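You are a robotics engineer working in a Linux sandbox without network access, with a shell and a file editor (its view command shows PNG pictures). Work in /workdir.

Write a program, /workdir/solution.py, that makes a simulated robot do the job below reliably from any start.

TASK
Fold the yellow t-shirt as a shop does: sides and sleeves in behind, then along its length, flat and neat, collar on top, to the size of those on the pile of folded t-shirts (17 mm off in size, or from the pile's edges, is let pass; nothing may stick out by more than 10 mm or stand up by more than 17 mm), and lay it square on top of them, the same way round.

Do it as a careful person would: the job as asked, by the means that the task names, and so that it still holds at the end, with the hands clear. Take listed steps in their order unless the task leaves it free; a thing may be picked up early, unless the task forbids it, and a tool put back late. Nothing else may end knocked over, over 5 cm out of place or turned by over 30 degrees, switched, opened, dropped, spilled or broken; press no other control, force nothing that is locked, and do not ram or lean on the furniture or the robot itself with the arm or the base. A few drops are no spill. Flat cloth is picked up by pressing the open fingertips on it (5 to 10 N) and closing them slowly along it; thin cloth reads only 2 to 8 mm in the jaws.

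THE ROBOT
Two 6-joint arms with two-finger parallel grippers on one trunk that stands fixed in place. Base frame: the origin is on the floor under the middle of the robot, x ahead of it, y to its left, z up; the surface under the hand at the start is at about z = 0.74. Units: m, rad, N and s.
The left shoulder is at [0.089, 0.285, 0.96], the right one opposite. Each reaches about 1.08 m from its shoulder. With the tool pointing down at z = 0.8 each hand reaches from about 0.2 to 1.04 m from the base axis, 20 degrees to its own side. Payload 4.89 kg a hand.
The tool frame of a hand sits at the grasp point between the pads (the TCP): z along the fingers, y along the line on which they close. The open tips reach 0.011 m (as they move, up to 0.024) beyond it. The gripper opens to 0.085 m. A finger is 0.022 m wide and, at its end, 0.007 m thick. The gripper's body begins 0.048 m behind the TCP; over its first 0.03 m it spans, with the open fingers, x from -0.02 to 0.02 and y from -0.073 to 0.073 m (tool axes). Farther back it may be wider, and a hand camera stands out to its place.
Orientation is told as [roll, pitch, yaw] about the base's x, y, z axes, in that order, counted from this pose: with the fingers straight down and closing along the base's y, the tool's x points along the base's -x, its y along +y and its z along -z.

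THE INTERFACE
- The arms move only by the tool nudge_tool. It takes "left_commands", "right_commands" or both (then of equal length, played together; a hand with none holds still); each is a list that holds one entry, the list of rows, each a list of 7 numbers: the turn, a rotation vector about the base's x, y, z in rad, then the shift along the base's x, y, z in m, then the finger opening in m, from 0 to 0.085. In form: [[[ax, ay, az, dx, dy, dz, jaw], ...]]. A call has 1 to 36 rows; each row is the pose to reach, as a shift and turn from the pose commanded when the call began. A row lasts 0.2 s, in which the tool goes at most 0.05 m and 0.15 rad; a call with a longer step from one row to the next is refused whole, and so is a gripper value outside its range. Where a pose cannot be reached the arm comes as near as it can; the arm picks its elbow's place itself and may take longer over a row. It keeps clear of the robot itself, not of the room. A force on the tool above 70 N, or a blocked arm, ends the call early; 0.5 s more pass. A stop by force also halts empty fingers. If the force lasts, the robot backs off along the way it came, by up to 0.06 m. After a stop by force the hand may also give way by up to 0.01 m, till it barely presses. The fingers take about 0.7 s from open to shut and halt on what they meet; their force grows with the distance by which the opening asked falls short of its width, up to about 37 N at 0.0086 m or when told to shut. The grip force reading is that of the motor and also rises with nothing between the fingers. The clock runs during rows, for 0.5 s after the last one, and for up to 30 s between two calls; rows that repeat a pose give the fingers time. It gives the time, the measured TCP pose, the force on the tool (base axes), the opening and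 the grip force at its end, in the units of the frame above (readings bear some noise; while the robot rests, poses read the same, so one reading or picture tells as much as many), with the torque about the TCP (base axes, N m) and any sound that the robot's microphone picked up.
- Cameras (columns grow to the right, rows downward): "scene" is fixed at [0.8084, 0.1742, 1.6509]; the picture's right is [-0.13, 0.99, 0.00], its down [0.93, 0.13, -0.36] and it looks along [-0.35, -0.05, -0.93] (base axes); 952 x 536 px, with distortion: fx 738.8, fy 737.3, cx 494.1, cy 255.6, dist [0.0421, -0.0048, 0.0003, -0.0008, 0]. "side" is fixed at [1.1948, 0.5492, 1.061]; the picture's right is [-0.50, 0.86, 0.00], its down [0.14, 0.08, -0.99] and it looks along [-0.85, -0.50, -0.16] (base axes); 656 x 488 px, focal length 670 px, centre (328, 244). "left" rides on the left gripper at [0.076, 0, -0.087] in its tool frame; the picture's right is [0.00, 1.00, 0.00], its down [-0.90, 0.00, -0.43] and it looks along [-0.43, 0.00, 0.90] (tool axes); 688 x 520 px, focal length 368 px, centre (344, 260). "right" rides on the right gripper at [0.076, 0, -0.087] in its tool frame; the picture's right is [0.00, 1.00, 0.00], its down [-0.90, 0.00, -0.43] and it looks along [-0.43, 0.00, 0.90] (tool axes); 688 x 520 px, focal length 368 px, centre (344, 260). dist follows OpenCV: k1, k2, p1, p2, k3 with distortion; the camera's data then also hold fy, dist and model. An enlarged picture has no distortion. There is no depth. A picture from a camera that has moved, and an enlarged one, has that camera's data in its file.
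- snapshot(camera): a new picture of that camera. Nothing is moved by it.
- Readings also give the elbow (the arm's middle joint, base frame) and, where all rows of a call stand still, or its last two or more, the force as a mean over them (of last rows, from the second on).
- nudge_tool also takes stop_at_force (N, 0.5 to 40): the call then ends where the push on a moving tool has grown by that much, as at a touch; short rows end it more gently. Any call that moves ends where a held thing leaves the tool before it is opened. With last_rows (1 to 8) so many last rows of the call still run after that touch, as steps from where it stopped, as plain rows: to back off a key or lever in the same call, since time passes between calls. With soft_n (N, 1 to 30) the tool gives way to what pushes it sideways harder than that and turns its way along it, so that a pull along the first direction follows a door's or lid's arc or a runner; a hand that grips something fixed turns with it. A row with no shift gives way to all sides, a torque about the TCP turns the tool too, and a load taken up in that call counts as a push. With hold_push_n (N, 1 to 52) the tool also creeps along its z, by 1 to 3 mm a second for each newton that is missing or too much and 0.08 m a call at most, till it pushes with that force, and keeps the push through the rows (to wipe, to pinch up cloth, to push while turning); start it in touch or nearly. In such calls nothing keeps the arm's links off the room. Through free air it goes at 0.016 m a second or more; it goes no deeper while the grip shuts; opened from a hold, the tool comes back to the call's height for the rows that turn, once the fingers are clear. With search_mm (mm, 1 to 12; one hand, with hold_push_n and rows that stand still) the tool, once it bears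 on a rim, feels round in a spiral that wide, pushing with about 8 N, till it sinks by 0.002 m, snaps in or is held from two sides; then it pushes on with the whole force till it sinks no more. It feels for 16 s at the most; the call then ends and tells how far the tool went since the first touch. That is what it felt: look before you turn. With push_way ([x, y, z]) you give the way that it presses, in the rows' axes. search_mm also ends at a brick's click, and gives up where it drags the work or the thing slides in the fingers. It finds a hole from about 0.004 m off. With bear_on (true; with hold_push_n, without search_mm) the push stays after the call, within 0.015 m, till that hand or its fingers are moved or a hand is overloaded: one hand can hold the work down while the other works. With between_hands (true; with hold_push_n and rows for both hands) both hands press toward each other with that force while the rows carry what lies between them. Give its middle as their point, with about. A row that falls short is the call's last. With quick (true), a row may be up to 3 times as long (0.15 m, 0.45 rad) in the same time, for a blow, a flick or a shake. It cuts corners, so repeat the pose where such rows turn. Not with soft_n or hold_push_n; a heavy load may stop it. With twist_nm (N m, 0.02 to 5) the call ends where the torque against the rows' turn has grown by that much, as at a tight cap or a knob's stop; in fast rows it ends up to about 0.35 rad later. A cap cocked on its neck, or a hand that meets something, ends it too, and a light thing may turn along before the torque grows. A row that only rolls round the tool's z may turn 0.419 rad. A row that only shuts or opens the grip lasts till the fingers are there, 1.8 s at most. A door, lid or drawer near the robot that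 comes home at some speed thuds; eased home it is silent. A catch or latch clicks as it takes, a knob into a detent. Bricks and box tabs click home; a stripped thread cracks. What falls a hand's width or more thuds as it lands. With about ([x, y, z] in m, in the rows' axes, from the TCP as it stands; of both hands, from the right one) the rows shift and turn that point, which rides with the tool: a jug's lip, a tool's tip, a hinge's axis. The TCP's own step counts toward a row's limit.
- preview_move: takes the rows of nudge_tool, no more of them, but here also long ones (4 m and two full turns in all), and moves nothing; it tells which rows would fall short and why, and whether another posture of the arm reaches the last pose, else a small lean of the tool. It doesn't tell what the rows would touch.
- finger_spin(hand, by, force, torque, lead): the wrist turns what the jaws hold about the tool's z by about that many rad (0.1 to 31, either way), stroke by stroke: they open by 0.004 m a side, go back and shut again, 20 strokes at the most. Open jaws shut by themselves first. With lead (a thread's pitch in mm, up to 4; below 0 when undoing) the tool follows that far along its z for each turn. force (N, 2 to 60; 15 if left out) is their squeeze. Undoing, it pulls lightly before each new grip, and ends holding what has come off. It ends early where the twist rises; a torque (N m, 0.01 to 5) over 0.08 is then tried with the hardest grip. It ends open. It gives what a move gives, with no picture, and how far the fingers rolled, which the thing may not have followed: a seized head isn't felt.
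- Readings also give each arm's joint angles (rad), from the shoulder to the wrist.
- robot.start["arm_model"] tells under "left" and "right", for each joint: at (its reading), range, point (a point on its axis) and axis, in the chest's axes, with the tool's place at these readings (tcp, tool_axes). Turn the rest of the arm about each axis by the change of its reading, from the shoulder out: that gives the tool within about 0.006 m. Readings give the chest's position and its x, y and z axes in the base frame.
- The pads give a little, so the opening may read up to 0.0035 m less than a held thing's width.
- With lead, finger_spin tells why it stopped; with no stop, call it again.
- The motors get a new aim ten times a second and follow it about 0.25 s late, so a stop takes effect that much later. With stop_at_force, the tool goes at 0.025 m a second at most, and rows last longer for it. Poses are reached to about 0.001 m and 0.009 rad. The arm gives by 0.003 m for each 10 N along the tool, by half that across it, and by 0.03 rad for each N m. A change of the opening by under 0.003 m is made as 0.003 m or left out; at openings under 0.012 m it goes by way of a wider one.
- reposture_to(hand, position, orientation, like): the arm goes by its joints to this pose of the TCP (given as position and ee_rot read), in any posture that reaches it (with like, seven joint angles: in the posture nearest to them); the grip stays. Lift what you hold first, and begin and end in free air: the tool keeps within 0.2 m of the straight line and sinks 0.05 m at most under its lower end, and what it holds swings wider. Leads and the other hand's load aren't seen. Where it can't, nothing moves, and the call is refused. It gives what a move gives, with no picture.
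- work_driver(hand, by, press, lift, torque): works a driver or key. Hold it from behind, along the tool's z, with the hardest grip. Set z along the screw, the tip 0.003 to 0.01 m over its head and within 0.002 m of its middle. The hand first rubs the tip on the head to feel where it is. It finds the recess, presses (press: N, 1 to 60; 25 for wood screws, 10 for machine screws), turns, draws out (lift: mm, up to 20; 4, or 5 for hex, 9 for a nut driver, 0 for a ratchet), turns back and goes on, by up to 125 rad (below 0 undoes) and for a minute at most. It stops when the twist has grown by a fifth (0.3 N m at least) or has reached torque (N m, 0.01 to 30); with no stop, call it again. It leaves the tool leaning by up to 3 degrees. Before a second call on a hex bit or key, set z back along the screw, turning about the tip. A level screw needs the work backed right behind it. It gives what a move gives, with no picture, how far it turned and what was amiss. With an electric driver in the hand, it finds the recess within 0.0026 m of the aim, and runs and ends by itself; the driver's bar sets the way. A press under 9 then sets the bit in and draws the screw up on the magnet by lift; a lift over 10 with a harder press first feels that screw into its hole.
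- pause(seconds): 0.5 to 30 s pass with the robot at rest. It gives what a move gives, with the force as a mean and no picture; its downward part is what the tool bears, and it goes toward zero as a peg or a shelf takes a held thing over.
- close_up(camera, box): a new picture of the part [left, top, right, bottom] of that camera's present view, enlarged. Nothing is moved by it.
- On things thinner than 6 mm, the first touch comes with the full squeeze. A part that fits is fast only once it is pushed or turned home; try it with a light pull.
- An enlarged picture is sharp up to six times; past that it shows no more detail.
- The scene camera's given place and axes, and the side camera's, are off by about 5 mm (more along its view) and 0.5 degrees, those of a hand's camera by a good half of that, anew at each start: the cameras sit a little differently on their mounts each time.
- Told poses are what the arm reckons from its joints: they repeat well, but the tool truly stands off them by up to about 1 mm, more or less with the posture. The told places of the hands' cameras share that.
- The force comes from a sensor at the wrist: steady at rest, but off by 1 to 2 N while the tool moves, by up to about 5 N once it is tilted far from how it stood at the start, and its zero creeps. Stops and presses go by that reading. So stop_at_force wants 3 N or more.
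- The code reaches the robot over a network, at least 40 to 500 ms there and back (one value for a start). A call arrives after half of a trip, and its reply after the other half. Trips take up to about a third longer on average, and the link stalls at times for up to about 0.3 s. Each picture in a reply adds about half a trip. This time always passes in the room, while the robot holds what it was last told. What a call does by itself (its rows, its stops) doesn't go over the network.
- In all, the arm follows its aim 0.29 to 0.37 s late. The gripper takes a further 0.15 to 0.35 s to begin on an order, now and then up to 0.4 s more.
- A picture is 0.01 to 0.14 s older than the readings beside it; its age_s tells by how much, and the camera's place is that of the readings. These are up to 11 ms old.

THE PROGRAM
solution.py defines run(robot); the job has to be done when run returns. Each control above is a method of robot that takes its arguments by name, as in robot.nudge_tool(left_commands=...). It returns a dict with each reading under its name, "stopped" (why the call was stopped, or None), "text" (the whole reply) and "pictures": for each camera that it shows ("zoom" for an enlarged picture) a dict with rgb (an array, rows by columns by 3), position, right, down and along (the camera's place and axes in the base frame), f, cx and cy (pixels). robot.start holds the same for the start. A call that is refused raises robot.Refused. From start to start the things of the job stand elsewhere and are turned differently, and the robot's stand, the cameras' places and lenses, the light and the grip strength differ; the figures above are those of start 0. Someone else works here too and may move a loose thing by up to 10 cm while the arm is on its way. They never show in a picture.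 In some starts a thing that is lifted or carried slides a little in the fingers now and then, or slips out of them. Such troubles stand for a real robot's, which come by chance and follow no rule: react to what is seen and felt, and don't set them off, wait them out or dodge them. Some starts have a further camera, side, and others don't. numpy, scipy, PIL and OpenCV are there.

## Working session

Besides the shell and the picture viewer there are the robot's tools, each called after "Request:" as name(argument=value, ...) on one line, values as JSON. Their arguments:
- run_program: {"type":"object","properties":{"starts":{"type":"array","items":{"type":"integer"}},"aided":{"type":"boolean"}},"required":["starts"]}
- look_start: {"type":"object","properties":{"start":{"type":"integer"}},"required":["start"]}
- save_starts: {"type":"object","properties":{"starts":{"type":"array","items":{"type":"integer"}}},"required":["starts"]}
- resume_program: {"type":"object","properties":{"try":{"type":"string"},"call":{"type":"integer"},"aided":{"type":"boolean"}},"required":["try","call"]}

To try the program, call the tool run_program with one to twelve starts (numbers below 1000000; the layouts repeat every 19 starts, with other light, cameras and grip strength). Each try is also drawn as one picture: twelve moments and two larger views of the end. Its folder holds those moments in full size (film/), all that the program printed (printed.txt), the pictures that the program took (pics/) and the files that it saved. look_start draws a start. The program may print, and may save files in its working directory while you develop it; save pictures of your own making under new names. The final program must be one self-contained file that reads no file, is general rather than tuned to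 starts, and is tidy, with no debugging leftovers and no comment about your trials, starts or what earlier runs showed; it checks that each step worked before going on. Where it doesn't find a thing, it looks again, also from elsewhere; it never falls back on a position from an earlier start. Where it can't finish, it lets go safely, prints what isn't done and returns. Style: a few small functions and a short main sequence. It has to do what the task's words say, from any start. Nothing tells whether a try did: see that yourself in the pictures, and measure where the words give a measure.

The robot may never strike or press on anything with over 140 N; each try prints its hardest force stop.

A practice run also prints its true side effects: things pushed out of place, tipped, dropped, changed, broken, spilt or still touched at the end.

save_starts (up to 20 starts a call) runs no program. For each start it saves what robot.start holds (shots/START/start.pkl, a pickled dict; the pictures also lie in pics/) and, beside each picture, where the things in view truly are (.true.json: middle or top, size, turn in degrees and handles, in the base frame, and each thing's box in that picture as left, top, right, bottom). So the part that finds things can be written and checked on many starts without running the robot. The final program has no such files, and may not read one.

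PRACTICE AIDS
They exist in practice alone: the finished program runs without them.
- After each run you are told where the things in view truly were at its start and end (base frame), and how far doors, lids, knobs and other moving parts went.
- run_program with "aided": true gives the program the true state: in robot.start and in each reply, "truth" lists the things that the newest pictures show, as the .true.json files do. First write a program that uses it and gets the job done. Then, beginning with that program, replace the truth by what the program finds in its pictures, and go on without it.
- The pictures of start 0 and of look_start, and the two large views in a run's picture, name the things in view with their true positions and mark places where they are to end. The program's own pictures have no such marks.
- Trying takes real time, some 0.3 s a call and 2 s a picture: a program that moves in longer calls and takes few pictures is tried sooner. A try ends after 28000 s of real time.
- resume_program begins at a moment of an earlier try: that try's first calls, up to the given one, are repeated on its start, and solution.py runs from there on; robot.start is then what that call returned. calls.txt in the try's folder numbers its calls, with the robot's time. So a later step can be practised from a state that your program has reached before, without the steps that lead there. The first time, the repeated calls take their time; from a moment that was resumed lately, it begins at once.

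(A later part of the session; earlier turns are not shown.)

```bash
cd /workdir && sed -n 420,860p main.py
```

```text
        neck, up = neck + dx + 1j * dy, up * np.exp(1j * turn)
    return neck, up, met


def fit_pattern(patch):
    """The place of the flat pattern that explains most of a shirt's outline."""
    points, normals, guesses = patch.points[::4], patch.normals[::4], []
    for up in np.exp(1j * np.radians(np.arange(0, 360, 3))):
        i, j = np.nonzero(dot(normals[:, None], up * PATTERN.normals) > 0.95)
        chest = points[i] - up * (PATTERN.points[j] + 0.15) - patch.centre
        votes = gaussian_filter(np.histogram2d(chest.real, chest.imag, 100, [[-0.25, 0.25]] * 2, weights=PATTERN.weight[j])[0], 1)
        row, column = np.unravel_index(votes.argmax(), votes.shape)
        guesses.append((votes.max(), patch.centre + 0.005 * complex(row - 49.5, column - 49.5) + 0.15 * up, up))
    peaks = [g for k, g in enumerate(guesses) if g[0] >= max(guesses[k - 1][0], guesses[(k + 1) % len(guesses)][0])]
    fits = [settle_pattern(patch, neck, up) for _, neck, up in sorted(peaks, key=lambda g: -g[0])[:12]]
    return max(fits, key=lambda fit: fit[2] @ PATTERN.weight)


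def fit_collar(patch, neck, up):
    """The collar near a given place: where it is, its direction, and how well the outline follows it on its worse side."""
    neck, up, met = settle_pattern(patch, neck, up, PATTERN.weight * COLLAR)
    return SimpleNamespace(place=neck, up=up, match=min(met[COLLAR & (PATTERN.side == side)].mean() for side in (1, -1)))


def stitching(view, grid, patch):
    """How clearly a line of stitches runs beside each point of the outline."""
    light = np.log(1 + view[..., :2].sum(2).astype(np.float32))
    places = patch.points[:, None] - np.arange(0.001, 0.024, 0.001) * patch.normals[:, None]
    rows, columns = (((places - grid[0, 0]) / (end - grid[0, 0])).real.astype(np.float32) for end in (grid[1, 0], grid[0, 1]))
    band = cv2.remap(light, columns, rows, cv2.INTER_LINEAR)
    valley = np.minimum(np.minimum(band[:, :-6], band[:, 6:]) - band[:, 3:-3], 0.12)
    return gaussian_filter1d(maximum_filter1d(valley, 3, axis=1), 8, axis=0, mode="wrap").max(1)


class Shirt:
    """The yellow shirt in a view from above; one that was seen before is followed from where it lay."""

    def __init__(self, view, grid, patch, before=None):
        self.patch, self.points, self.normals, self.centre = patch, patch.points, patch.normals, patch.centre
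        self.neck, self.up, self.met = settle_pattern(patch, before.neck, before.up) if before else fit_pattern(patch)
        self.match, self.collar = self.met @ PATTERN.weight, fit_collar(patch, self.neck, self.up)
        self.hem_corners = {side: self.points[dot(self.points, self.up * (-1 + 0.8j * side)).argmax()] for side in (1, -1)}
        self.stitched, self.face_up = stitching(view, grid, patch), shows_print(view, patch)

    def unevenness(self):
        """How far the shirt is from lying flat and straight; up to 1 it is fit to be folded."""
        spine, hem = self.collar.place - sum(self.hem_corners.values()) / 2, self.hem_corners[1] - self.hem_corners[-1]
        outline = (self.points - self.collar.place) / unit(spine)
        waists = [np.ptp(np.r_[0, outline.imag[np.abs(outline.real + down) < 0.004]]) for down in (0.25, 0.33)]
        return max((1 - self.collar.match) / 0.55, (0.14 - self.patch.area) / 0.01, (0.3 - abs(hem)) / 0.045,
                   abs(abs(spine) - 0.418) / 0.02, np.abs(np.subtract(waists, 0.303)).max() / 0.016,
                   np.abs(np.angle([self.collar.up / spine, hem / (1j * spine)])).max() / 0.12)

    def place(self, local, side=1):
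        return self.neck + self.up * mirrored(local, side)

    def edge_near(self, place):
        return self.points[np.abs(self.points - place).argmin()]

    def corners(self):
        """The outline's corners as (place, outward normal, merit); sharp and hemmed ones count most."""
        bulge = dot(2 * self.points - np.roll(self.points, 25) - np.roll(self.points, -25), self.normals)
        merit = bulge + np.minimum(0.13, 1.6 * maximum_filter1d(self.stitched, 41, mode="wrap"))
        found = (bulge > 0.008) & (bulge == maximum_filter1d(bulge, 41, mode="wrap"))
        return list(zip(self.points[found], self.normals[found], merit[found]))


class Box:
    """The box round something folded; its own places count up (real) and sideways (imaginary) from its centre."""

    def __init__(self, patch, up):
        for slack in (0.6, 0.4, 0.3):
            slants = [np.angle(patch.normals / (up * edge)) for edge in (1j, -1j, -1)]
            facing = [np.abs(slant) < max(slack, np.sort(np.abs(slant))[20]) for slant in slants]
            up = up * np.exp(1j * np.dot([0.4, 0.4, 0.2], [slant[chosen].mean() for slant, chosen in zip(slants, facing)]))
        points = patch.points / up
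        left, right, bottom = np.median(points.imag[facing[0]]), np.median(points.imag[facing[1]]), np.median(points.real[facing[2]])
        self.up, top = up, points.real.max()
        self.centre = self.up * complex(top + bottom, left + right) / 2
        self.length, self.width, self.patch = top - bottom, left - right, patch
        self.outline = (patch.points - self.centre) / self.up

    def place(self, local):
        return self.centre + self.up * local

    def edge_toward(self, direction, start=0j):
        """Where a ray from one of its own places leaves the outline."""
        seen = (self.outline - start) / direction
        return self.patch.points[np.where(np.abs(seen.imag) < 0.004, seen.real, -1).argmax()]

    def sticks_out(self):
        return max(np.abs(self.outline.imag).max() - self.width / 2, -self.outline.real.min() - self.length / 2)


# ---------------------------------------------------------------- looking about

def rest_pose(arms, hand):
    """A pose beside the table from which the hand is out of the way."""
    table = arms.table
    choices = [pose(BASE[hand] + 0.42 * np.exp(1j * a), 0.32, a, jaw=OPEN) for a in SIDE[hand] * np.arange(-0.6, 0.7, 0.1)]
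    wall = [TABLE_DEPTH - (table.local(plane(posture(hand, q)[2])).imag + RADII).max() for q in choices]
    return choices[max(k for k, room in enumerate(wall) if room >= min(0.06, max(wall)))]


def detours(start, goals, rest):
    """Ways for both hands from start to goals, from plain ones to ever more devious ones."""
    yield {h: [start[h], goals[h]] for h in HANDS}
    for h in HANDS:
        yield {h: [start[h], goals[h]], OTHER[h]: [start[OTHER[h]], start[OTHER[h]], goals[OTHER[h]]]}
    yield {h: [start[h], rest[h], goals[h]] for h in HANDS}
    chance = np.random.default_rng(0)
    for _ in range(150):
        way = {}
        for h in HANDS:
            aside = [moved(q, 0.08 * (unit(plane(q) - plane(ends[OTHER[h]])) + complex(*chance.normal(size=2))), chance.uniform(0, 0.12))
                     for q, ends in ((start[h], start), (goals[h], goals))]
            way[h] = [aside[0], (*aside, rest[h])[chance.integers(3)], aside[1], goals[h]]
        yield way


def free_way(arms, goals, height=0.2):
    """The room on a good way of empty hands to poses, and that way; a hand that has no goal goes to rest."""
    rest = {h: rest_pose(arms, h) for h in HANDS}
    goals = {**rest, **goals}
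    raised = {h: moved(arms.aim[h], rise=max(0.0, min(height, goals[h][2]) - arms.aim[h][2])) for h in HANDS}
    enough = min(0.035, clearance(arms.pose, arms.table), arms.room({h: [goals[h]] for h in HANDS}, goals)) - 0.005
    tried = []
    for way in detours(raised, goals, rest):
        tried.append((arms.room(way), way))
        if tried[-1][0] > enough:
            break
    return max(tried, key=lambda t: t[0])


def travel(arms, goals, height=0.2):
    arms.move(free_way(arms, goals, height)[1])


def nearest_hand(place):
    return min(HANDS, key=lambda h: abs(place - BASE[h]))


def survey(arms, leans):
    """Pictures from above the free end of the table, looking along it."""
    table, pictures = arms.table, []
    for lean in leans:
        travel(arms, {"right": pose(table.place(0.22 + 0.28j), 0.40, np.angle(table.along), lean * table.along, OPEN)})
        pictures.append(arms.picture("right"))
    return pictures


def look_down_on(arms, place, aside=0.0):
    """A picture of a place, from as nearly above it as the nearer hand can get."""
    hand = nearest_hand(place)
    way, leans = unit(place - BASE[hand]), np.arange(-0.19, 0.9, 0.02)
    tips = (0.076 - 0.1115j + 0.46j * np.exp(0.19j)) * np.exp(1j * leans)
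    poses = [pose(place + (tip.real + 1j * aside) * way, tip.imag, np.angle(way), lean * way, OPEN) for lean, tip in zip(leans, tips)]
    travel(arms, {hand: poses[np.maximum(posture(hand, poses)[0], ARM_SPAN - 0.02).argmin()]})
    return arms.picture(hand)


def see_yellow(arms, height):
    """The view, its grid and the yellow patch in it; a small patch is looked at from above it."""
    grid = arms.table.place(np.add.outer(np.arange(1.0, -0.1, -0.001), 1j * np.arange(-0.08, 0.72, 0.001)))
    for leans in ((-0.35, 0.2), (-0.6, 0.0, 0.55)):
        pictures = survey(arms, leans)
        patch = largest_patch(is_yellow(top_view(pictures, grid, height)), grid)
        if patch and patch.area > 0.01:
            if patch.area < 0.06:
                pictures.append(look_down_on(arms, patch.centre))
            view = top_view(pictures, grid, height)
            return view, grid, largest_patch(is_yellow(view), grid)
    raise Unable("the yellow t-shirt is not to be seen")


def see_shirt(arms, before=None):
    return Shirt(*see_yellow(arms, 0.003), before)


def find_pile(arms):
    """Roughly where the pile is, with the tints of its top and of the bare table."""
    grid = arms.table.place(np.add.outer(np.arange(0.1, 1.2, 0.004), 1j * np.arange(0.02, 0.68, 0.004)))
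    in_reach = np.minimum(*(np.abs(grid - BASE[h]) for h in HANDS)) < 1.08
    for lean in (0.55, 0.3, 0.75, 0.0):
        view = top_view(survey(arms, [lean]), grid, 0.03)
        tint, seen = tints(view), view.any(2) & in_reach
        bare = median(tint[seen])
        coloured = seen & (np.abs(tint - bare) > 0.25) & ~is_yellow(view)
        patch = largest_patch(cv2.morphologyEx(coloured.astype(np.uint8), cv2.MORPH_OPEN, np.ones((7, 7))), grid)
        if patch and patch.area > 0.02:
            return patch.centre, median(tint[patch.filled]), bare
    raise Unable("the pile is not to be seen")


def see_pile(arms):
    """The box round the pile's top shirt, its collar up, and the height at which two views of its top agree."""
    centre, colour, bare = find_pile(arms)
    pictures = [look_down_on(arms, centre, aside) for aside in (-0.05, 0.05)]
    grid = centre + np.add.outer(np.arange(-0.22, 0.22, 0.001), 1j * np.arange(-0.22, 0.22, 0.001))
    middle = grid[150:-150, 150:-150]
    height = min(np.arange(0.01, 0.13, 0.002),
                 key=lambda h: np.abs(np.subtract(*(tints(top_view([p], middle, h)) for p in pictures))).mean())
    view = top_view(pictures, grid, height - 0.002)
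    alike, light = np.abs(tints(view) - colour) < 0.5 * abs(bare - colour), view.sum(2)
    patch = alike.any() and largest_patch(alike & (light > 0.55 * np.median(light[alike])), grid)
    if not patch or patch.area < 0.02:
        raise Setback("the pile is not where it was")
    (x, y), sides, angle = cv2.minAreaRect(space(patch.points)[:, :2].astype(np.float32))
    axis = np.exp(1j * np.radians(angle)) * (1 if sides[0] > sides[1] else 1j)
    notch = {up: np.abs(patch.points - complex(x, y) - up * max(sides) / 2).min() for up in (axis, -axis)}
    pile = Box(patch, max(notch, key=notch.get))
    pile.height = height
    return pile


# ---------------------------------------------------------------- gripping

def fingertip_shortfall(opening):
    return FINGERTIP - np.interp(opening, [0, 0.02, 0.04, 0.06, 0.085], [0.0245, 0.0247, 0.023, 0.0193, 0.011])


def strain(hand, places, easy):
    """A cost that grows as places get hard to reach."""
    distance = np.abs(places - BASE[hand])
    return (np.maximum(0, distance - easy) / 0.12) ** 2 + 400 * np.maximum(0, distance - 1.01) + 30 * np.maximum(0, 0.27 - distance)


def easiest(arms, options):
    """Of options (cost, paths, ...), the easiest that has room, if any; a hand without a path rests."""
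    def effort(option):
        return option[0] + sum(strain(h, plane(np.array(p)), 0.7).max() + 0.05 * abs(posture(h, p)[1]).max() for h, p in option[1].items())

    rest = {h: rest_pose(arms, h) for h in HANDS}
    paths = {h: [option[1].get(h, [rest[h]]) for option in options] for h in HANDS}
    stages = [{h: np.reshape([p[round(t * (len(p) - 1))] for p in paths[h]], (-1, 7)) for h in HANDS} for t in (0, 1, 0.7, 0.35)]
    for option in sorted((options[k] for k in roomy(stages, arms.table)), key=effort)[:40]:
        above = {h: moved(p[0], rise=0.11) for h, p in option[1].items()}
        if arms.room({h: p + [moved(p[-1], rise=0.09)] for h, p in option[1].items()}, {**rest, **above}) > 0.02:
            if all(free_way(arms, {h: moved(p[k], rise=0.11) for h, p in option[1].items()})[0] > 0.017 for k in (0, -1)):
                return option
    return None


def edge_grips(hand, edge, outward, bite, tilt=0j, gap=0.009, slant=0.05):
    """Poses with one open finger just outside an edge of the cloth and one, a little higher, pressing on it.

    Far out the hand leans along its pads, for which it may have to turn a little against the edge.
    """
    opening = bite + gap
    for twist in (0, 0.25, -0.25, 0.5, -0.5):
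        closing = outward * np.exp(1j * twist)
        place = edge - (bite - opening / 2) * closing
        pads = 1j * closing * np.sign(dot(1j * closing, place - BASE[hand]))
        q = within_reach(hand, pose(place, 0.0, np.angle(pads), pads * dot(tilt, pads) - slant * closing, opening), pads)[0]
        if length(q[4:6]) < 0.7 and posture(hand, q)[0] <= ARM_SPAN:
            q[2] = 0.009 * abs(tool_frames(q)[1][0, 2, 0]) + (slant - 0.05) * opening / 2 - fingertip_shortfall(opening) - 0.0005
            grips = [np.r_[q[:3], yaw_of(hand, place, ahead), q[4:]] for ahead in (pads, -pads)]
            return sorted(grips, key=lambda grip: abs(posture(hand, grip)[1][0]))
    return []


def closing_rows(grip, outward):
    """Poses that shut the fingers along the cloth, the inner finger staying where it is."""
    closing = 1j * np.exp(1j * grip[3])
    inward = -closing * np.sign(dot(closing, outward))
    return [moved(grip, inward * (grip[6] - w) / 2, fingertip_shortfall(grip[6]) - fingertip_shortfall(w), w)
            for w in np.r_[np.linspace(grip[6], 0.013, 5)[1:], 0, 0]]


def scooping_rows(hand, edge, outward, ahead, bite):
    """Poses that shut the fingers on a thick edge, the outer one scraping the table, the inner one standing on the cloth."""
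    rows = []
    for opening in np.r_[np.linspace(bite + 0.012, 0.013, 6), 0.0105, 0.009]:
        tilt = np.arcsin(0.008 / (opening + 0.007))
        closing, fingers = space(-outward * np.cos(tilt), np.sin(tilt)), space(-outward * np.sin(tilt), -np.cos(tilt))
        tip = space(edge - bite * outward, 0.006) + fingertip_shortfall(opening) * fingers - opening / 2 * closing
        rows.append(pose(plane(tip), tip[2], yaw_of(hand, edge, ahead), -tilt * outward, opening * (opening > 0.012)))
    pads = ahead * np.sign(dot(ahead, edge - BASE[hand]))
    lean = length(within_reach(hand, rows, pads) - rows).max()
    return [q + pose(0j, 0.009 * np.sin(lean), 0.0, lean * pads) for q in rows]


def pinch(arms, grips, closing):
    """Presses the open fingertips on the cloth, shuts them and makes sure that they hold it."""
    travel(arms, {h: moved(q, rise=0.11) for h, q in grips.items()})
    arms.move({h: [moved(q, rise=0.008), q] for h, q in grips.items()}, speed=[0.035, 0.005])
    arms.play(closing)
    if not all(arms.holds(h) for h in grips):
        raise Setback("a pinch came up empty")


def let_go(arms, away):
    """Opens the hands and draws them off the cloth."""
    arms.play({h: [moved(arms.pose[h], rise=0.01 * abs(tool_frames(arms.pose[h])[1][0, 2, 1]), jaw=0.02)] for h in away})
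    ways = [{h: [moved(arms.aim[h], part * shift, 0.008), moved(arms.aim[h], 1.2 * part * shift, 0.09) * [1, 1, 1, 1, lean, lean, 1]]
             for h, shift in away.items()} for part in (1, 0.5, 0, -0.5) for lean in (1, 0.5, 0)]
    arms.move(max(ways, key=lambda way: min(0.015, arms.room(way))), speed=[0.02, 0.04])


def put_down(arms):
    """Lowers whatever the hands may hold over the table and lets it go."""
    shut = [h for h in HANDS if arms.pose[h][6] < 0.01]
    high = [h for h in shut if arms.pose[h][2] > 0.1 and arms.holds(h)]
    if high:
        middle = np.mean([arms.table.local(plane(arms.pose[h])) for h in high])
        shift = arms.table.place(complex(*np.clip([middle.real, middle.imag], 0.15, 0.35))) - arms.table.place(middle)
        with suppress(Setback):
            arms.move({h: [moved(arms.aim[h], shift), moved(arms.aim[h], shift, 0.06 - arms.aim[h][2])] for h in high})
    if shut:
        with suppress(Setback):
            let_go(arms, {h: 0j for h in shut})


@contextmanager
def recovering(arms):
    """Ends a step that meets a setback with the cloth put down."""
    try:
        yield
    except Setback as setback:
        print("Setback:", setback)
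        put_down(arms)


def resting(hand, place, pads, level, opening):
    """The pose in which both open fingertips rest on a level, leaning along their pads as far as it takes."""
    q = within_reach(hand, pose(place, level + 0.02, yaw_of(hand, place, pads), jaw=opening), pads * np.sign(dot(pads, place - BASE[hand])))[0]
    q[2] = level + np.abs(tool_frames(q)[1][0, 2]) @ [0.011, 0.007 + opening / 2, -fingertip_shortfall(opening)]
    return q


def plan_press(arms, place, goal, along, level, turn=0.0, opening=0.08):
    """The easiest path, if any, for open fingertips in a row about along a direction to go from a place to a goal and to turn."""
    stations = [(place + t * (goal - place), t * turn) for t in np.linspace(0, 1, 3 + int(abs(turn) / 0.3))]
    options = []
    for hand, twist in product(HANDS, np.arange(8) * np.pi / 4):
        path = [resting(hand, spot, 1j * along * np.exp(1j * (twist + angle)), level, opening) for spot, angle in stations]
        if np.abs(np.diff(np.array(path)[:, 3])).max() < 1:
            options.append((abs(np.sin(twist)) + 3 * length(np.array(path)[:, 4:6]).max(), {hand: path}))
    return easiest(arms, options)


def press(arms, plan, force):
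    """Lowers the fingertips to the start of their path, or till they bear on something; gives the hand and the rest of the path."""
    if not plan:
        raise Setback("a spot to press on is out of reach")
    (hand, path), = plan[1].items()
    travel(arms, {hand: moved(path[0], rise=0.06)}, path[0][2] + 0.06)
    arms.move({hand: [moved(path[0], rise=0.025), path[0]]}, [0.02, 0.005], stop_at_force=force)
    return hand, [moved(q, rise=arms.aim[hand][2] - path[0][2]) for q in path[1:]]


def pat(arms, place, along, level):
    """Presses cloth flat with the open fingertips."""
    hand, _ = press(arms, plan_press(arms, place, place, along, level, opening=0.05), 5)
    arms.move({hand: [moved(arms.aim[hand], rise=0.07)]}, 0.02)


def slide(arms, plan, force=4):
    """Slides something flat along under the open fingertips."""
    hand, path = press(arms, plan, 3)
    pushing = dict(hold_push_n=force, push_way=[0, 0, -1])
    if force > 5:
        arms.play({hand: [arms.aim[hand]] * 6}, **pushing)
        path = [moved(q, rise=arms.aim[hand][2] - path[0][2]) for q in path]
    arms.move({hand: path}, 0.025, **pushing)
    arms.move({hand: [moved(arms.aim[hand], rise=0.08)]}, 0.02)


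# ---------------------------------------------------------------- spreading the shirt out

def lay_choices(table, pile, hold):
    """Costs, ends, directions and lines of the hands for dragging a hanging shirt out flat, the best first."""
    ends = table.place(np.add.outer(np.arange(0.0, 0.6, 0.02), 1j * np.arange(0.05, 0.6, 0.02))).reshape(-1, 1)
    across = np.exp(1j * np.radians(np.arange(15, 166, 5)))
    if hold.body is None:
        across, forward = np.r_[across, across], np.r_[1j * across, -1j * across]
    else:
        forward = 1j * across * np.sign(dot(1j * hold.across, hold.body))
    cost = (np.angle(across / hold.across) / 1.5) ** 2 + (np.angle(across / 1j) / 1.2) ** 4 + 0 * ends.real
    for h in HANDS:
        end = ends + SIDE[h] * hold.half * across
        begin = end - (hold.drop + 0.05) * forward
        cost += strain(h, end, 0.88) + 0.5 * strain(h, begin, 0.8) + 2 * strain(h, end - hold.drop * forward, 0.82)
        cost += (np.maximum(0, np.maximum(table.local(begin).imag, table.local(end).imag) - 0.54 + 0.15 * hold.splay) / 0.03) ** 2
        cost += (np.maximum(0, 0.27 - begin.real) / 0.03) ** 2
        cost += LEAN_COST * hold.splay * (np.clip(np.abs(end + 0.14 * forward - BASE[h]) - 0.88, 0, 0.15) / 0.05) ** 2
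        for spot in hold.next_grips:
            cost += np.minimum(1.5, strain(h, ends + spot.real * forward + SIDE[h] * spot.imag * across, 0.86))
    free = table.local(pile.patch.points).real.min()
    for corner, side in product(hold.footprint, (1, -1)):
        spot = table.local(ends + forward * mirrored(corner, side))
        for margin in (spot.real, spot.imag, TABLE_DEPTH - 0.1 - spot.imag, free - spot.real):
            cost += (np.maximum(0, 0.04 - margin) / 0.025) ** 2
    i, j = np.unravel_index(np.argsort(cost, axis=None)[:1200], cost.shape)
    return cost[i, j], ends[i, 0], forward[j], across[j]


def lay_paths(plan, grips, half):
    """Paths that lift the gripped cloth, and that drag it out along the table."""
    lift, drag, forward, across = {}, {}, plan.forward, plan.turned
    middle, begin = np.mean([plane(q) for q in grips.values()]), plan.end - (plan.drop + 0.05) * forward
    for h, q in grips.items():
        yaw = q[3] + np.angle(across / plan.across)
        if plan.splay:
            yaw += np.angle((np.exp(1j * yaw) / forward) ** 2) / 2
        finish, tilt = plan.end + SIDE[h] * half * across, -SIDE[h] * plan.tilt * across
        top = pose(begin + SIDE[h] * half * across, plan.drop + 0.04, yaw, -SIDE[h] * max(plan.tilt, 0.7 * plan.splay) * across)
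        lift[h] = [moved(q, rise=0.05, jaw=0)]
        for t in (0.25, 0.5, 0.75, 1):
            place = middle + t * (begin - middle) + SIDE[h] * half * plan.across * (across / plan.across) ** t
            lift[h].append(lift[h][0] + t * (top - lift[h][0]))
            lift[h][-1][..., :3] = space(place, 0.05 + (plan.drop - 0.01) * t ** 0.6)
        splay = plan.splay * SIDE[h] * np.sign(dot(across, 1j * forward))
        trailing = -forward * np.exp(1j * splay)
        drag[h] = [moved(top, 0.02 * forward, -0.04), pose(finish - 0.09 * forward, 0.08, yaw + 0.7 * splay, tilt + 0.3 * trailing),
                   pose(finish, 0.012, yaw + splay, tilt + 0.55 * trailing)]
    return lift, drag


def lay_ways(arms, pile, edge, hold, extra_tilt):
    """Safe ways for the hands to take their edges (place, outward normal) and lay the shirt out by them."""
    line = edge["left"][0] - edge["right"][0]
    plan = SimpleNamespace(across=unit(line), outwards={h: edge[h][1] for h in HANDS}, **hold)
    plan.body = -sum(plan.outwards.values()) if plan.splay else None
    plan.tilt, near = np.clip(3 * (0.15 - abs(line) / 2), 0, 0.25) + extra_tilt, min(plan.half, abs(line) / 2)
    options = [dict(zip(HANDS, grips)) for grips in product(*(edge_grips(h, *edge[h], plan.bite, -SIDE[h] * plan.tilt * plan.across) for h in HANDS))]
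    options = [grips for grips in options if clearance(grips, arms.table) > 0.02]
    costs, *choices = lay_choices(arms.table, pile, plan) if options else [None]
    for plan.grips in options:
        plan.end, plan.forward, plan.turned = choices
        lift, drag = lay_paths(plan, plan.grips, near)[0], lay_paths(plan, plan.grips, plan.half)[1]
        for k in roomy([{h: (lift[h] + drag[h])[k] for h in HANDS} for k in (-1, 4, 2, -2)], arms.table)[:100:11]:
            plan.end, plan.forward, plan.turned = (choice[k] for choice in choices)
            lift, drag = lay_paths(plan, plan.grips, near)
            if all(arms.room({h: lift[h] + path[h] for h in HANDS}, plan.grips) > 0.02 for path in (drag, lay_paths(plan, plan.grips, plan.half)[1])):
                yield SimpleNamespace(cost=costs[k] + 5 * extra_tilt + sum(strain(h, edge[h][0], 0.88) for h in HANDS), **vars(plan))
                break


def plan_lay(arms, pile, edges, hold):
    """The cheapest safe way, if any, to lay the shirt out by two edges."""
```

```bash
cd /workdir && sed -n 860,1300p main.py
```

```text
    """The cheapest safe way, if any, to lay the shirt out by two edges."""
    plans = []
    for extra_tilt, pair in product((0.0, 0.3), (edges, edges[::-1])):
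        if not plans or not extra_tilt or min(plan.cost for plan in plans) > 4:
            plans += lay_ways(arms, pile, dict(zip(HANDS, pair)), hold, extra_tilt)
    return min(plans, key=lambda plan: plan.cost, default=None)


def lay_out(arms, plan):
    """Takes the shirt in both hands, pulls it taut and drags it out flat."""
    def half_apart():
        return abs(plane(arms.pose["left"]) - plane(arms.pose["right"])) / 2

    pinch(arms, plan.grips, {h: closing_rows(plan.grips[h], plan.outwards[h]) for h in HANDS})
    held = dict(arms.pose)
    arms.move(lay_paths(plan, held, min(plan.half, half_apart()))[0])
    half = half_apart()
    if plan.half > half + 0.003:
        taut = arms.move({h: path[-1:] for h, path in lay_paths(plan, held, plan.half)[0].items()}, stop_at_force=3)
        half = half_apart() - 0.008 * taut
    drag = lay_paths(plan, held, half)[1]
    arms.move(drag)
    let_go(arms, {h: -0.035 * unit(plane(drag[h][-1][4:6])) for h in HANDS})


def by_shoulders(shirt, half):
    """A hold on the shoulders, as far out as they lie flat, for a lay that turns the shirt over."""
    line, out, edges = np.array([z for _, z in HALF_OUTLINE[3:8]]), np.arange(half, 0.135, -0.005), []
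    for side in (1, -1):
        spots = shirt.place(np.interp(out, line.imag, line.real) + 1j * out, side)
        misses = [max(0.011, abs(shirt.edge_near(spot) - spot)) for spot in spots]
        edges.append((shirt.edge_near(spots[np.argmin(misses)]), shirt.up * np.exp(0.53j * side)))
    return edges, dict(half=half + 0.005, drop=0.35, bite=0.028, splay=0.53,
                       footprint=[z + 0.085 for z in (0.05j, CUFF_TOP, HEM_CORNER)] + [-0.375 + 0.08j] * int(shirt.face_up),
                       next_grips=[0.05 + 0.07j, -0.33 + 0.07j] if shirt.face_up else [])


def by_corners(shirt, skip):
    """A hold on two good corners that lie far apart."""
    pairs = sorted(combinations(shirt.corners(), 2), key=lambda ab: -abs(ab[0][0] - ab[1][0]) - ab[0][2] - ab[1][2])
    edges = [corner[:2] for corner in pairs[skip % len(pairs)]]
    return edges, dict(half=0.24, drop=0.34, bite=FIRST_BITE, splay=0.0, footprint=[0.24j, -0.33 + 0.12j], next_grips=[])


def better_place(arms, pile, shirt, edges, hold):
    """The cost, place and turn that would make the shirt easiest to take by a hold."""
    options = []
    for goal, turn in product(arms.table.place(np.array([0.22 + 0.22j, 0.26 + 0.28j])), np.radians(np.arange(-150, 181, 30))):
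        spin = np.exp(1j * turn)
        outline = arms.table.local(goal + (shirt.points - shirt.centre) * spin)
        plan = plan_lay(arms, pile, [(goal + (edge - shirt.centre) * spin, outward * spin) for edge, outward in edges], hold)
        if plan and min(outline.real.min(), outline.imag.min()) > -0.03:
            options.append((plan.cost + 10 + 3 * abs(turn), goal, turn))
    return min(options, key=lambda option: option[0], default=(np.inf, None, None))


def spread(arms, pile):
    """Lays the shirt out again and again till it lies flat on its face."""
    stuck = misses = 0
    for _ in range(16):
        with recovering(arms):
            shirt = see_shirt(arms)
            if not shirt.face_up and shirt.unevenness() < 2.5:
                if shirt.unevenness() < 1 + 0.15 * misses:
                    return shirt
                misses += 1
            if shirt.match > 145 and stuck < 2:
                edges, hold = by_shoulders(shirt, (0.175, 0.16, 0.19)[misses % 3])
            else:
                edges, hold = by_corners(shirt, stuck // 2)
            plan = plan_lay(arms, pile, edges, hold)
            cost, stuck = plan.cost if plan else np.inf, stuck + 1
            movable = cost > 15 and shirt.patch.area < 0.08 or not plan and stuck > 3
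            other, goal, turn = better_place(arms, pile, shirt, edges, hold) if movable else (cost, None, None)
            if other < cost:
                slide(arms, plan_press(arms, shirt.centre, goal, shirt.up, 0.0, turn))
            elif plan:
                lay_out(arms, plan)
                stuck = 0
    raise Unable("the t-shirt does not come to lie flat")


# ---------------------------------------------------------------- folding

def across_crease(place, crease, square):
    """Where a place lands when it is folded over a crease that runs square to a direction."""
    return place - 2 * dot(place - crease, square) * square


def fold_path(held, edge, outward, goal, landing, arch, lean):
    """The arc on which a held edge is turned over onto its goal; the fingers end leaning back toward the crease."""
    square = unit(edge - goal)
    radius = dot(plane(held) - (edge + goal) / 2, square)
    path = []
    for t in np.linspace(0, 1, 9)[1:]:
        step = moved(held, -radius * (1 - np.cos(np.pi * t)) * square, arch * radius * np.sin(np.pi * t) + landing * t ** 0.5, 0.0)
        turn = 2 * t * np.angle(square / outward)
        step[3] += turn
        step[4:6] += space(lean * t * outward * np.exp(1j * turn))[:2]
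        path.append(step)
    return path


def plan_fold(arms, edges, landing, arch, bite):
    """The easiest way, if any, to fold one or two edges (place, outward normal, goal) over."""
    def ways(hand, edge, outward, goal, inward):
        return [(3 * tilt ** 2 + 4 * (0.65 - lean), [q] + fold_path(closing_rows(q, outward)[-1], edge, outward, goal, landing, arch, lean))
                for tilt in (0, 0.25, 0.45, 0.65) for q in edge_grips(hand, edge, outward, bite, tilt * inward) for lean in (0.65, 0.3, 0.0, -0.3)]

    options = []
    for hands in permutations(HANDS, len(edges)):
        held = dict(zip(hands, edges))
        across = unit(held["left"][0] - held["right"][0]) if len(edges) == 2 else None
        for way in product(*(ways(h, *held[h], -SIDE[h] * across if across else unit(BASE[h] - held[h][0])) for h in hands)):
            costs, paths = zip(*way)
            options.append((sum(costs) + (np.angle((across or 1j) / 1j) / 1.3) ** 4, dict(zip(hands, paths)), held))
    return easiest(arms, options)


def fold(arms, plan):
    if not plan:
        raise Setback("a fold is out of reach")
    _, paths, held = plan
    pinch(arms, {h: path[0] for h, path in paths.items()}, {h: closing_rows(path[0], held[h][1]) for h, path in paths.items()})
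    arms.move({h: path[1:] for h, path in paths.items()}, speed=0.04)
    let_go(arms, {h: -0.035 * unit(edge - goal) ** 2 / outward for h, (edge, outward, goal) in held.items()})


def loose_edges(shirt, side, crease, square, corner):
    """The cuff and the hem's corner of one side, as far as they still lie beyond the crease, with where they belong."""
    def edge_at(place):
        k = np.abs(shirt.points - place).argmin()
        facing = shirt.normals[np.arange(k - 12, k + 13) % len(shirt.points)].mean()
        return shirt.points[k], square * np.exp(1j * np.clip(np.angle(facing / square), -0.7, 0.7))

    beyond, down = dot(shirt.points - crease, square), dot(shirt.neck - shirt.points, shirt.up)
    edges = []
    if beyond[down < 0.25].max() > 0.06:
        cuff, outward = edge_at(shirt.place(0.45 * CUFF_TOP + 0.55 * CUFF_BOTTOM, side))
        edges.append((cuff, outward, across_crease(cuff, crease, square)))
    tip = np.where(down > 0.33, beyond + 0.3 * down, -1).argmax()
    if beyond[tip] > 0.018:
        edges.append((*edge_at(shirt.points[tip] + 0.02 * shirt.up), across_crease(corner + 0.02 * shirt.up, crease, square)))
    return edges


def fold_sides(arms, shirt, pile):
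    """Folds both sides with their sleeves onto the back, to the pile's width; gives the strip that is left."""
    hem = sum(shirt.hem_corners.values()) / 2
    for side in (1, -1):
        corner = shirt.hem_corners[side]
        for _ in range(4):
            up = unit(shirt.collar.place - hem)
            crease = shirt.collar.place + up * (-0.026 + 1j * side * (pile.width / 2 + SHOULDER_EXTRA))
            square = 1j * side * unit(crease - hem - 1j * side * up * (pile.width / 2 - HEM_TAPER))
            edges = loose_edges(shirt, side, crease + 0.004 * square, square, corner)
            if not edges:
                break
            with recovering(arms):
                plans = (plan_fold(arms, some, 0.016, 0.8, SIDE_BITE) for some in (edges, edges[:1]))
                fold(arms, next(filter(None, plans), None))
            shirt = see_shirt(arms, shirt)
            if shirt.met[PATTERN.part == "neck"].mean() < 0.3:
                raise Setback("the t-shirt has shifted")
    strip = Box(shirt.patch, unit(shirt.collar.place - hem))
    if abs(strip.width - pile.width) > 0.025 or strip.sticks_out() > 0.03:
        raise Setback("the sides do not lie folded in")
    return strip


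def plan_length_fold(arms, centre, up, shoulders, crease):
    """A two-handed fold of a strip that lies, or were to lie, at a centre and with its collar a given way."""
    edges = [(centre + up * z, up, centre + up * across_crease(z, crease, 1)) for z in shoulders]
    landing = arms.table.local(np.array([goal for _, _, goal in edges]))
    return plan_fold(arms, edges, 0.025, ARCH, 0.036) if min(landing.real.min(), landing.imag.min()) > -0.04 else None


def move_strip(arms, strip, pile, shoulders, crease):
    """Slides the strip to the nearest place where both hands can fold it."""
    table, up, spots = arms.table, strip.up, []
    for centre in table.place(np.add.outer(np.arange(0.18, 0.42, 0.015), 1j * np.arange(0.1, 0.4, 0.015))).ravel():
        outline = centre + up * strip.outline[::20]
        if min(table.local(outline).real.min(), table.local(outline).imag.min(), pile.patch.tree.query(space(outline))[0].min() - 0.045) > -0.02:
            reach = sum(strain(h, centre + up * np.array([0.2, -0.25]), 0.85).max() for h in HANDS)
            spots.append((abs(centre - strip.centre) + 0.1 * reach, centre))
    for _, centre in sorted(spots, key=lambda spot: spot[0]):
        if all(plan_length_fold(arms, centre + 0.008 * off * up, up * np.exp(0.04 * off), shoulders, crease) for off in (0, 1j, -1j)):
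            return slide(arms, plan_press(arms, strip.centre, centre, up, 0.0))
    raise Setback("there is no place where both hands reach the t-shirt")


def is_neat(bundle, pile):
    return (bundle.face_up and bundle.sticks_out() < 0.025
            and abs(bundle.length - pile.length) < 0.04 and abs(bundle.width - pile.width) < 0.03)


def see_bundle(arms, up):
    view, _, patch = see_yellow(arms, 0.018)
    bundle = Box(patch, up)
    bundle.face_up = shows_print(view, patch)
    return bundle


def fold_length(arms, strip, pile):
    """Folds the strip's collar end over its hem, to the pile's length; gives the bundle, which lies face up."""
    for _ in range(5):
        collar = fit_collar(strip.patch, strip.place(strip.length / 2), strip.up)
        shoulders = [(strip.edge_toward(1, 0.074j * side) - strip.centre) / strip.up for side in (1, -1)]
        crease = dot(collar.place - strip.centre, strip.up) - pile.length - LENGTH_EXTRA
        plan = plan_length_fold(arms, strip.centre, strip.up, shoulders, crease)
        if plan:
            with recovering(arms):
                fold(arms, plan)
        else:
            move_strip(arms, strip, pile, shoulders, crease)
        bundle = see_bundle(arms, -strip.up)
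        if is_neat(bundle, pile):
            return bundle
        strip = Box(bundle.patch, strip.up)
        if strip.length < 0.38:
            break
    raise Setback("the collar end does not fold over")


# ---------------------------------------------------------------- onto the pile

# The held fold's way up onto the pile: the part of the way that is still to go, and its height over the pile.
CLIMB = [(0.78, 0.046), (0.65, 0.076), (0.45, 0.094), (0.2, 0.094), (0.085, 0.071), (0.026, 0.046), (0.0, 0.024)]
BALANCE = -0.015


def far_side(table, pile):
    return 1j * pile.up * np.sign(dot(1j * pile.up, table.along))


def plan_tow(arms, edge, outward, end, pull, height):
    """The easiest way, if any, to take the bundle by its fold and to tow that to an end on top of the pile."""
    options = []
    for hand, ahead in product(HANDS, (1j * outward, -1j * outward)):
        closing = scooping_rows(hand, edge, outward, ahead, 0.022)
        yaw, run_up = closing[0][3] + np.angle(pull / outward), dot(end - edge, pull)
        climb = [pose(end - part * run_up * pull, height + above, yaw, -(0.1 + 0.3 * part) * pull) for part, above in CLIMB]
        path = closing + [moved(closing[-1], 0.02 * outward, 0.015)] + climb
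        awry = max(length(within_reach(hand, path) - path).max(), abs(dot(plane(closing[0][4:6]), ahead)))
        if awry < 0.3:
            options.append((5 * awry, {hand: path}, len(closing)))
    return easiest(arms, options)


def plan_shift(arms, bundle, goal, up):
    """A slide, if any, that takes the bundle to a goal and turns its collar a given way."""
    return plan_press(arms, bundle.place(BALANCE), goal + BALANCE * up, bundle.up, 0.006, np.angle(up / bundle.up))


def plan_stacking(arms, bundle, pile):
    """Where the pile has to come for a hand to tow the bundle onto it, where the bundle waits meanwhile, and its run-up."""
    def apart(a, b):
        return np.all((np.abs(dot(a - b, up)) > 0.245) | (np.abs(dot(a - b, side)) > 0.205))

    table, up, side, choices = arms.table, pile.up, far_side(arms.table, pile), []
    for nearer, forward, run_up, aside in product(np.arange(0, 0.4, 0.04), (0, 0.05, 0.1, 0.15), (0.31, 0.29, 0.27), (0, 0.09, 0.18, 0.27)):
        depot = pile.centre - nearer * side - forward * up
        start = depot + run_up * up
        wait = start - aside * (side + 0.12 * up)
        clear = apart(wait, np.linspace(pile.centre, depot)) and apart(np.linspace(wait, start), depot)
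        clear = clear and np.abs(np.linspace(bundle.centre, wait) - pile.centre).min() > min(0.3, abs(bundle.centre - pile.centre) - 0.01)
        on_table = table.local(depot).imag > min(0.13, table.local(pile.centre).imag - 0.001) and table.local(np.r_[start, wait]).imag.max() < 0.56
        reach = min(strain(h, start, 0.85) for h in HANDS)
        if clear and on_table and reach < 1.5:
            moves = 0.1 * np.count_nonzero([nearer + forward, nearer, forward, aside])
            choices.append((moves + nearer + forward + 0.2 * aside - 3 * run_up + 0.1 * reach, depot, wait, run_up))
    for _, depot, wait, run_up in sorted(choices, key=lambda choice: choice[0]):
        start, fold_end = depot + run_up * up, -pile.length / 2 * up
        if (plan_tow(arms, start + fold_end + 0.015 * up, -up, depot + fold_end, -up, pile.height)
                and plan_shift(arms, bundle, wait, up) and plan_press(arms, wait, start, up, 0.006)):
            return depot, wait, run_up
    raise Unable("the pile is out of reach")


def line_up(arms, bundle, pile, goal):
    """Slides the bundle to a goal; gives it as it then lies."""
    for _ in range(3):
        if abs(goal - bundle.centre) + 0.1 * abs(np.angle(pile.up / bundle.up)) < 0.025:
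            break
        slide(arms, plan_shift(arms, bundle, goal, pile.up))
        bundle = see_bundle(arms, pile.up)
    if not is_neat(bundle, pile) or abs(goal - bundle.centre) > 0.04:
        raise Setback("the folded t-shirt does not lie ready")
    return bundle


def draw_pile(arms, pile, depot):
    """Draws the pile nearer, pressing on it so firmly that its shirts keep together."""
    for _ in range(3):
        if abs(pile.centre - depot) < 0.025:
            break
        near = -0.02 * far_side(arms.table, pile)
        slide(arms, plan_press(arms, pile.centre + near, depot + near, pile.up, pile.height - 0.002), 16)
        pile = see_pile(arms)
    return pile


def push(arms, pile, way, distance):
    """Pushes the pile along one of its axes, with the fingertips against the edge of its lowest shirt."""
    edge = pile.centre - way * (abs(dot(way, pile.up)) * pile.length + abs(dot(way, 1j * pile.up)) * pile.width + 0.014) / 2
    options = []
    for hand, lean in product(HANDS, (0.6, 0.8)):
        height = 0.002 + 0.011 * np.sin(lean) - fingertip_shortfall(OPEN) * np.cos(lean)
        places = edge + way * np.array([-0.04, 0, distance, distance - 0.035])
        path = list(pose(places, height, np.unwrap(yaw_of(hand, places, -way)), lean * way, OPEN))
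        options.append((lean + 20 * length(within_reach(hand, path) - path).max(), {hand: path}))
    plan = easiest(arms, options)
    if not plan:
        raise Unable("the pile cannot be pushed back to its place")
    (hand, path), = plan[1].items()
    travel(arms, {hand: moved(path[0], rise=0.11)})
    arms.move({hand: path + [moved(path[-1], rise=0.11)]}, [0.03, 0.012, 0.02, 0.02, 0.04])


def push_back(arms, pile, home, see):
    """Pushes the pile back to its place, looking at it anew after each push."""
    for _ in range(4):
        way = max((far_side(arms.table, pile), pile.up), key=lambda way: dot(home - pile.centre, way))
        distance = dot(home - pile.centre, way)
        if distance < 0.012 or abs(home - pile.centre) < 0.022:
            break
        push(arms, pile, way, distance)
        pile.centre += distance * way
        pile = see(pile)
    return pile


def tow(arms, bundle, pile):
    """Tows the bundle by its fold onto the pile that lies ahead of it."""
    edge = bundle.edge_toward(-1)
    end = pile.place(EDGE_AHEAD - bundle.length / 2)
    plan = plan_tow(arms, edge, -bundle.up, end, -pile.up, pile.height)
    if not plan:
        raise Setback("the pile is out of reach from where the t-shirt lies")
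    ((hand, path),), shut = plan[1].items(), plan[2]
    pinch(arms, {hand: path[0]}, {hand: path[1:shut]})
    arms.move({hand: path[shut:]}, 0.045)
    let_go(arms, {hand: -0.02 * pile.up})


def see_stacked(arms, pile):
    """The box round the bundle on the pile, with its highest spot and that spot's height over the pile and over the rest."""
    pictures = [look_down_on(arms, pile.centre, aside) for aside in (-0.05, 0.05)]
    grid = pile.place(np.add.outer(np.arange(0.24, -0.24, -0.001), 1j * np.arange(0.24, -0.24, -0.001)))
    view = top_view(pictures, grid, pile.height + 0.022)
    patch = largest_patch(is_yellow(view), grid)
    if not patch or patch.area < 0.02:
        raise Setback("the t-shirt is not on the pile")
    bundle = Box(patch, pile.up)
    inner = cv2.erode(patch.filled.astype(np.uint8), np.ones((15, 15))) > 0
    heights = relief(pictures, grid, pile.height + np.arange(0.0, 0.07, 0.0015))[inner] - pile.height
    bundle.peak, bundle.height, bundle.level = grid[inner][heights.argmax()], heights.max(), np.median(heights)
    bundle.face_up = shows_print(view, patch)
    return bundle


def misfit(bundle, pile):
    """How far the bundle's corners are from the pile's, along or across it."""
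    corners = np.array([1 + 1j, 1 - 1j, -1 + 1j, -1 - 1j]) / 2
    off = np.subtract(*(box.place(corners.real * box.length + 1j * corners.imag * box.width) for box in (bundle, pile))) / pile.up
    return max(np.abs(off.real).max(), np.abs(off.imag).max())


def settle(arms, pile):
    """Pats the bundle on the pile flat and nudges it square; gives it as it then lies."""
    pat(arms, pile.place(0.02 - pile.length / 2), 1j * pile.up, pile.height + 0.006)
    for _ in range(PATS):
        bundle = see_stacked(arms, pile)
        off, turn = pile.centre - bundle.centre, np.angle(pile.up / bundle.up)
        if misfit(bundle, pile) > 0.012 and abs(off) + 0.1 * abs(turn) > 0.008:
            place = bundle.place(BALANCE)
            slide(arms, plan_press(arms, place, place + off + 0.005 * unit(off), bundle.up, pile.height + 0.008, 1.4 * turn))
        elif bundle.height - bundle.level > 0.011 or bundle.height > 0.04:
            spot = (bundle.peak - bundle.centre) / bundle.up
            pat(arms, bundle.place(complex(np.clip(spot.real, -0.09, 0.075), np.clip(spot.imag, -0.07, 0.07))), pile.up, pile.height + 0.006)
        else:
            return bundle
    return see_stacked(arms, pile)


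def follow_stack(arms, pile, offset):
    """The pile, placed by the bundle that lies on it at a known offset."""
    bundle = see_stacked(arms, pile)
    pile.centre, pile.up = bundle.centre - offset * bundle.up, bundle.up
    return pile


def stack(arms, bundle):
    """Lays the bundle square on the pile, which is drawn nearer for that if need be, and then pushed back."""
    pile = see_pile(arms)
    home, (depot, wait, run_up) = pile.centre, plan_stacking(arms, bundle, pile)
    bundle = line_up(arms, bundle, pile, wait)
    pile = draw_pile(arms, pile, depot)
    tow(arms, line_up(arms, bundle, pile, pile.place(run_up)), pile)
    offset = (settle(arms, pile).centre - pile.centre) / pile.up
    push_back(arms, pile, home, lambda pile: follow_stack(arms, pile, offset))


PATS, ROUNDS = 3, 1


def run(robot):
    arms = Arms(robot, Table([robot.start["pictures"][camera] for camera in ("scene", *HANDS)]))
    try:
        for _ in range(ROUNDS):
            with recovering(arms):
                pile = see_pile(arms)
                shirt = spread(arms, pile)
                strip = fold_sides(arms, shirt, pile)
                stack(arms, fold_length(arms, strip, pile))
                break
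    except Unable as reason:
        print("Not done:", reason)
    with recovering(arms):
        travel(arms, {})
```

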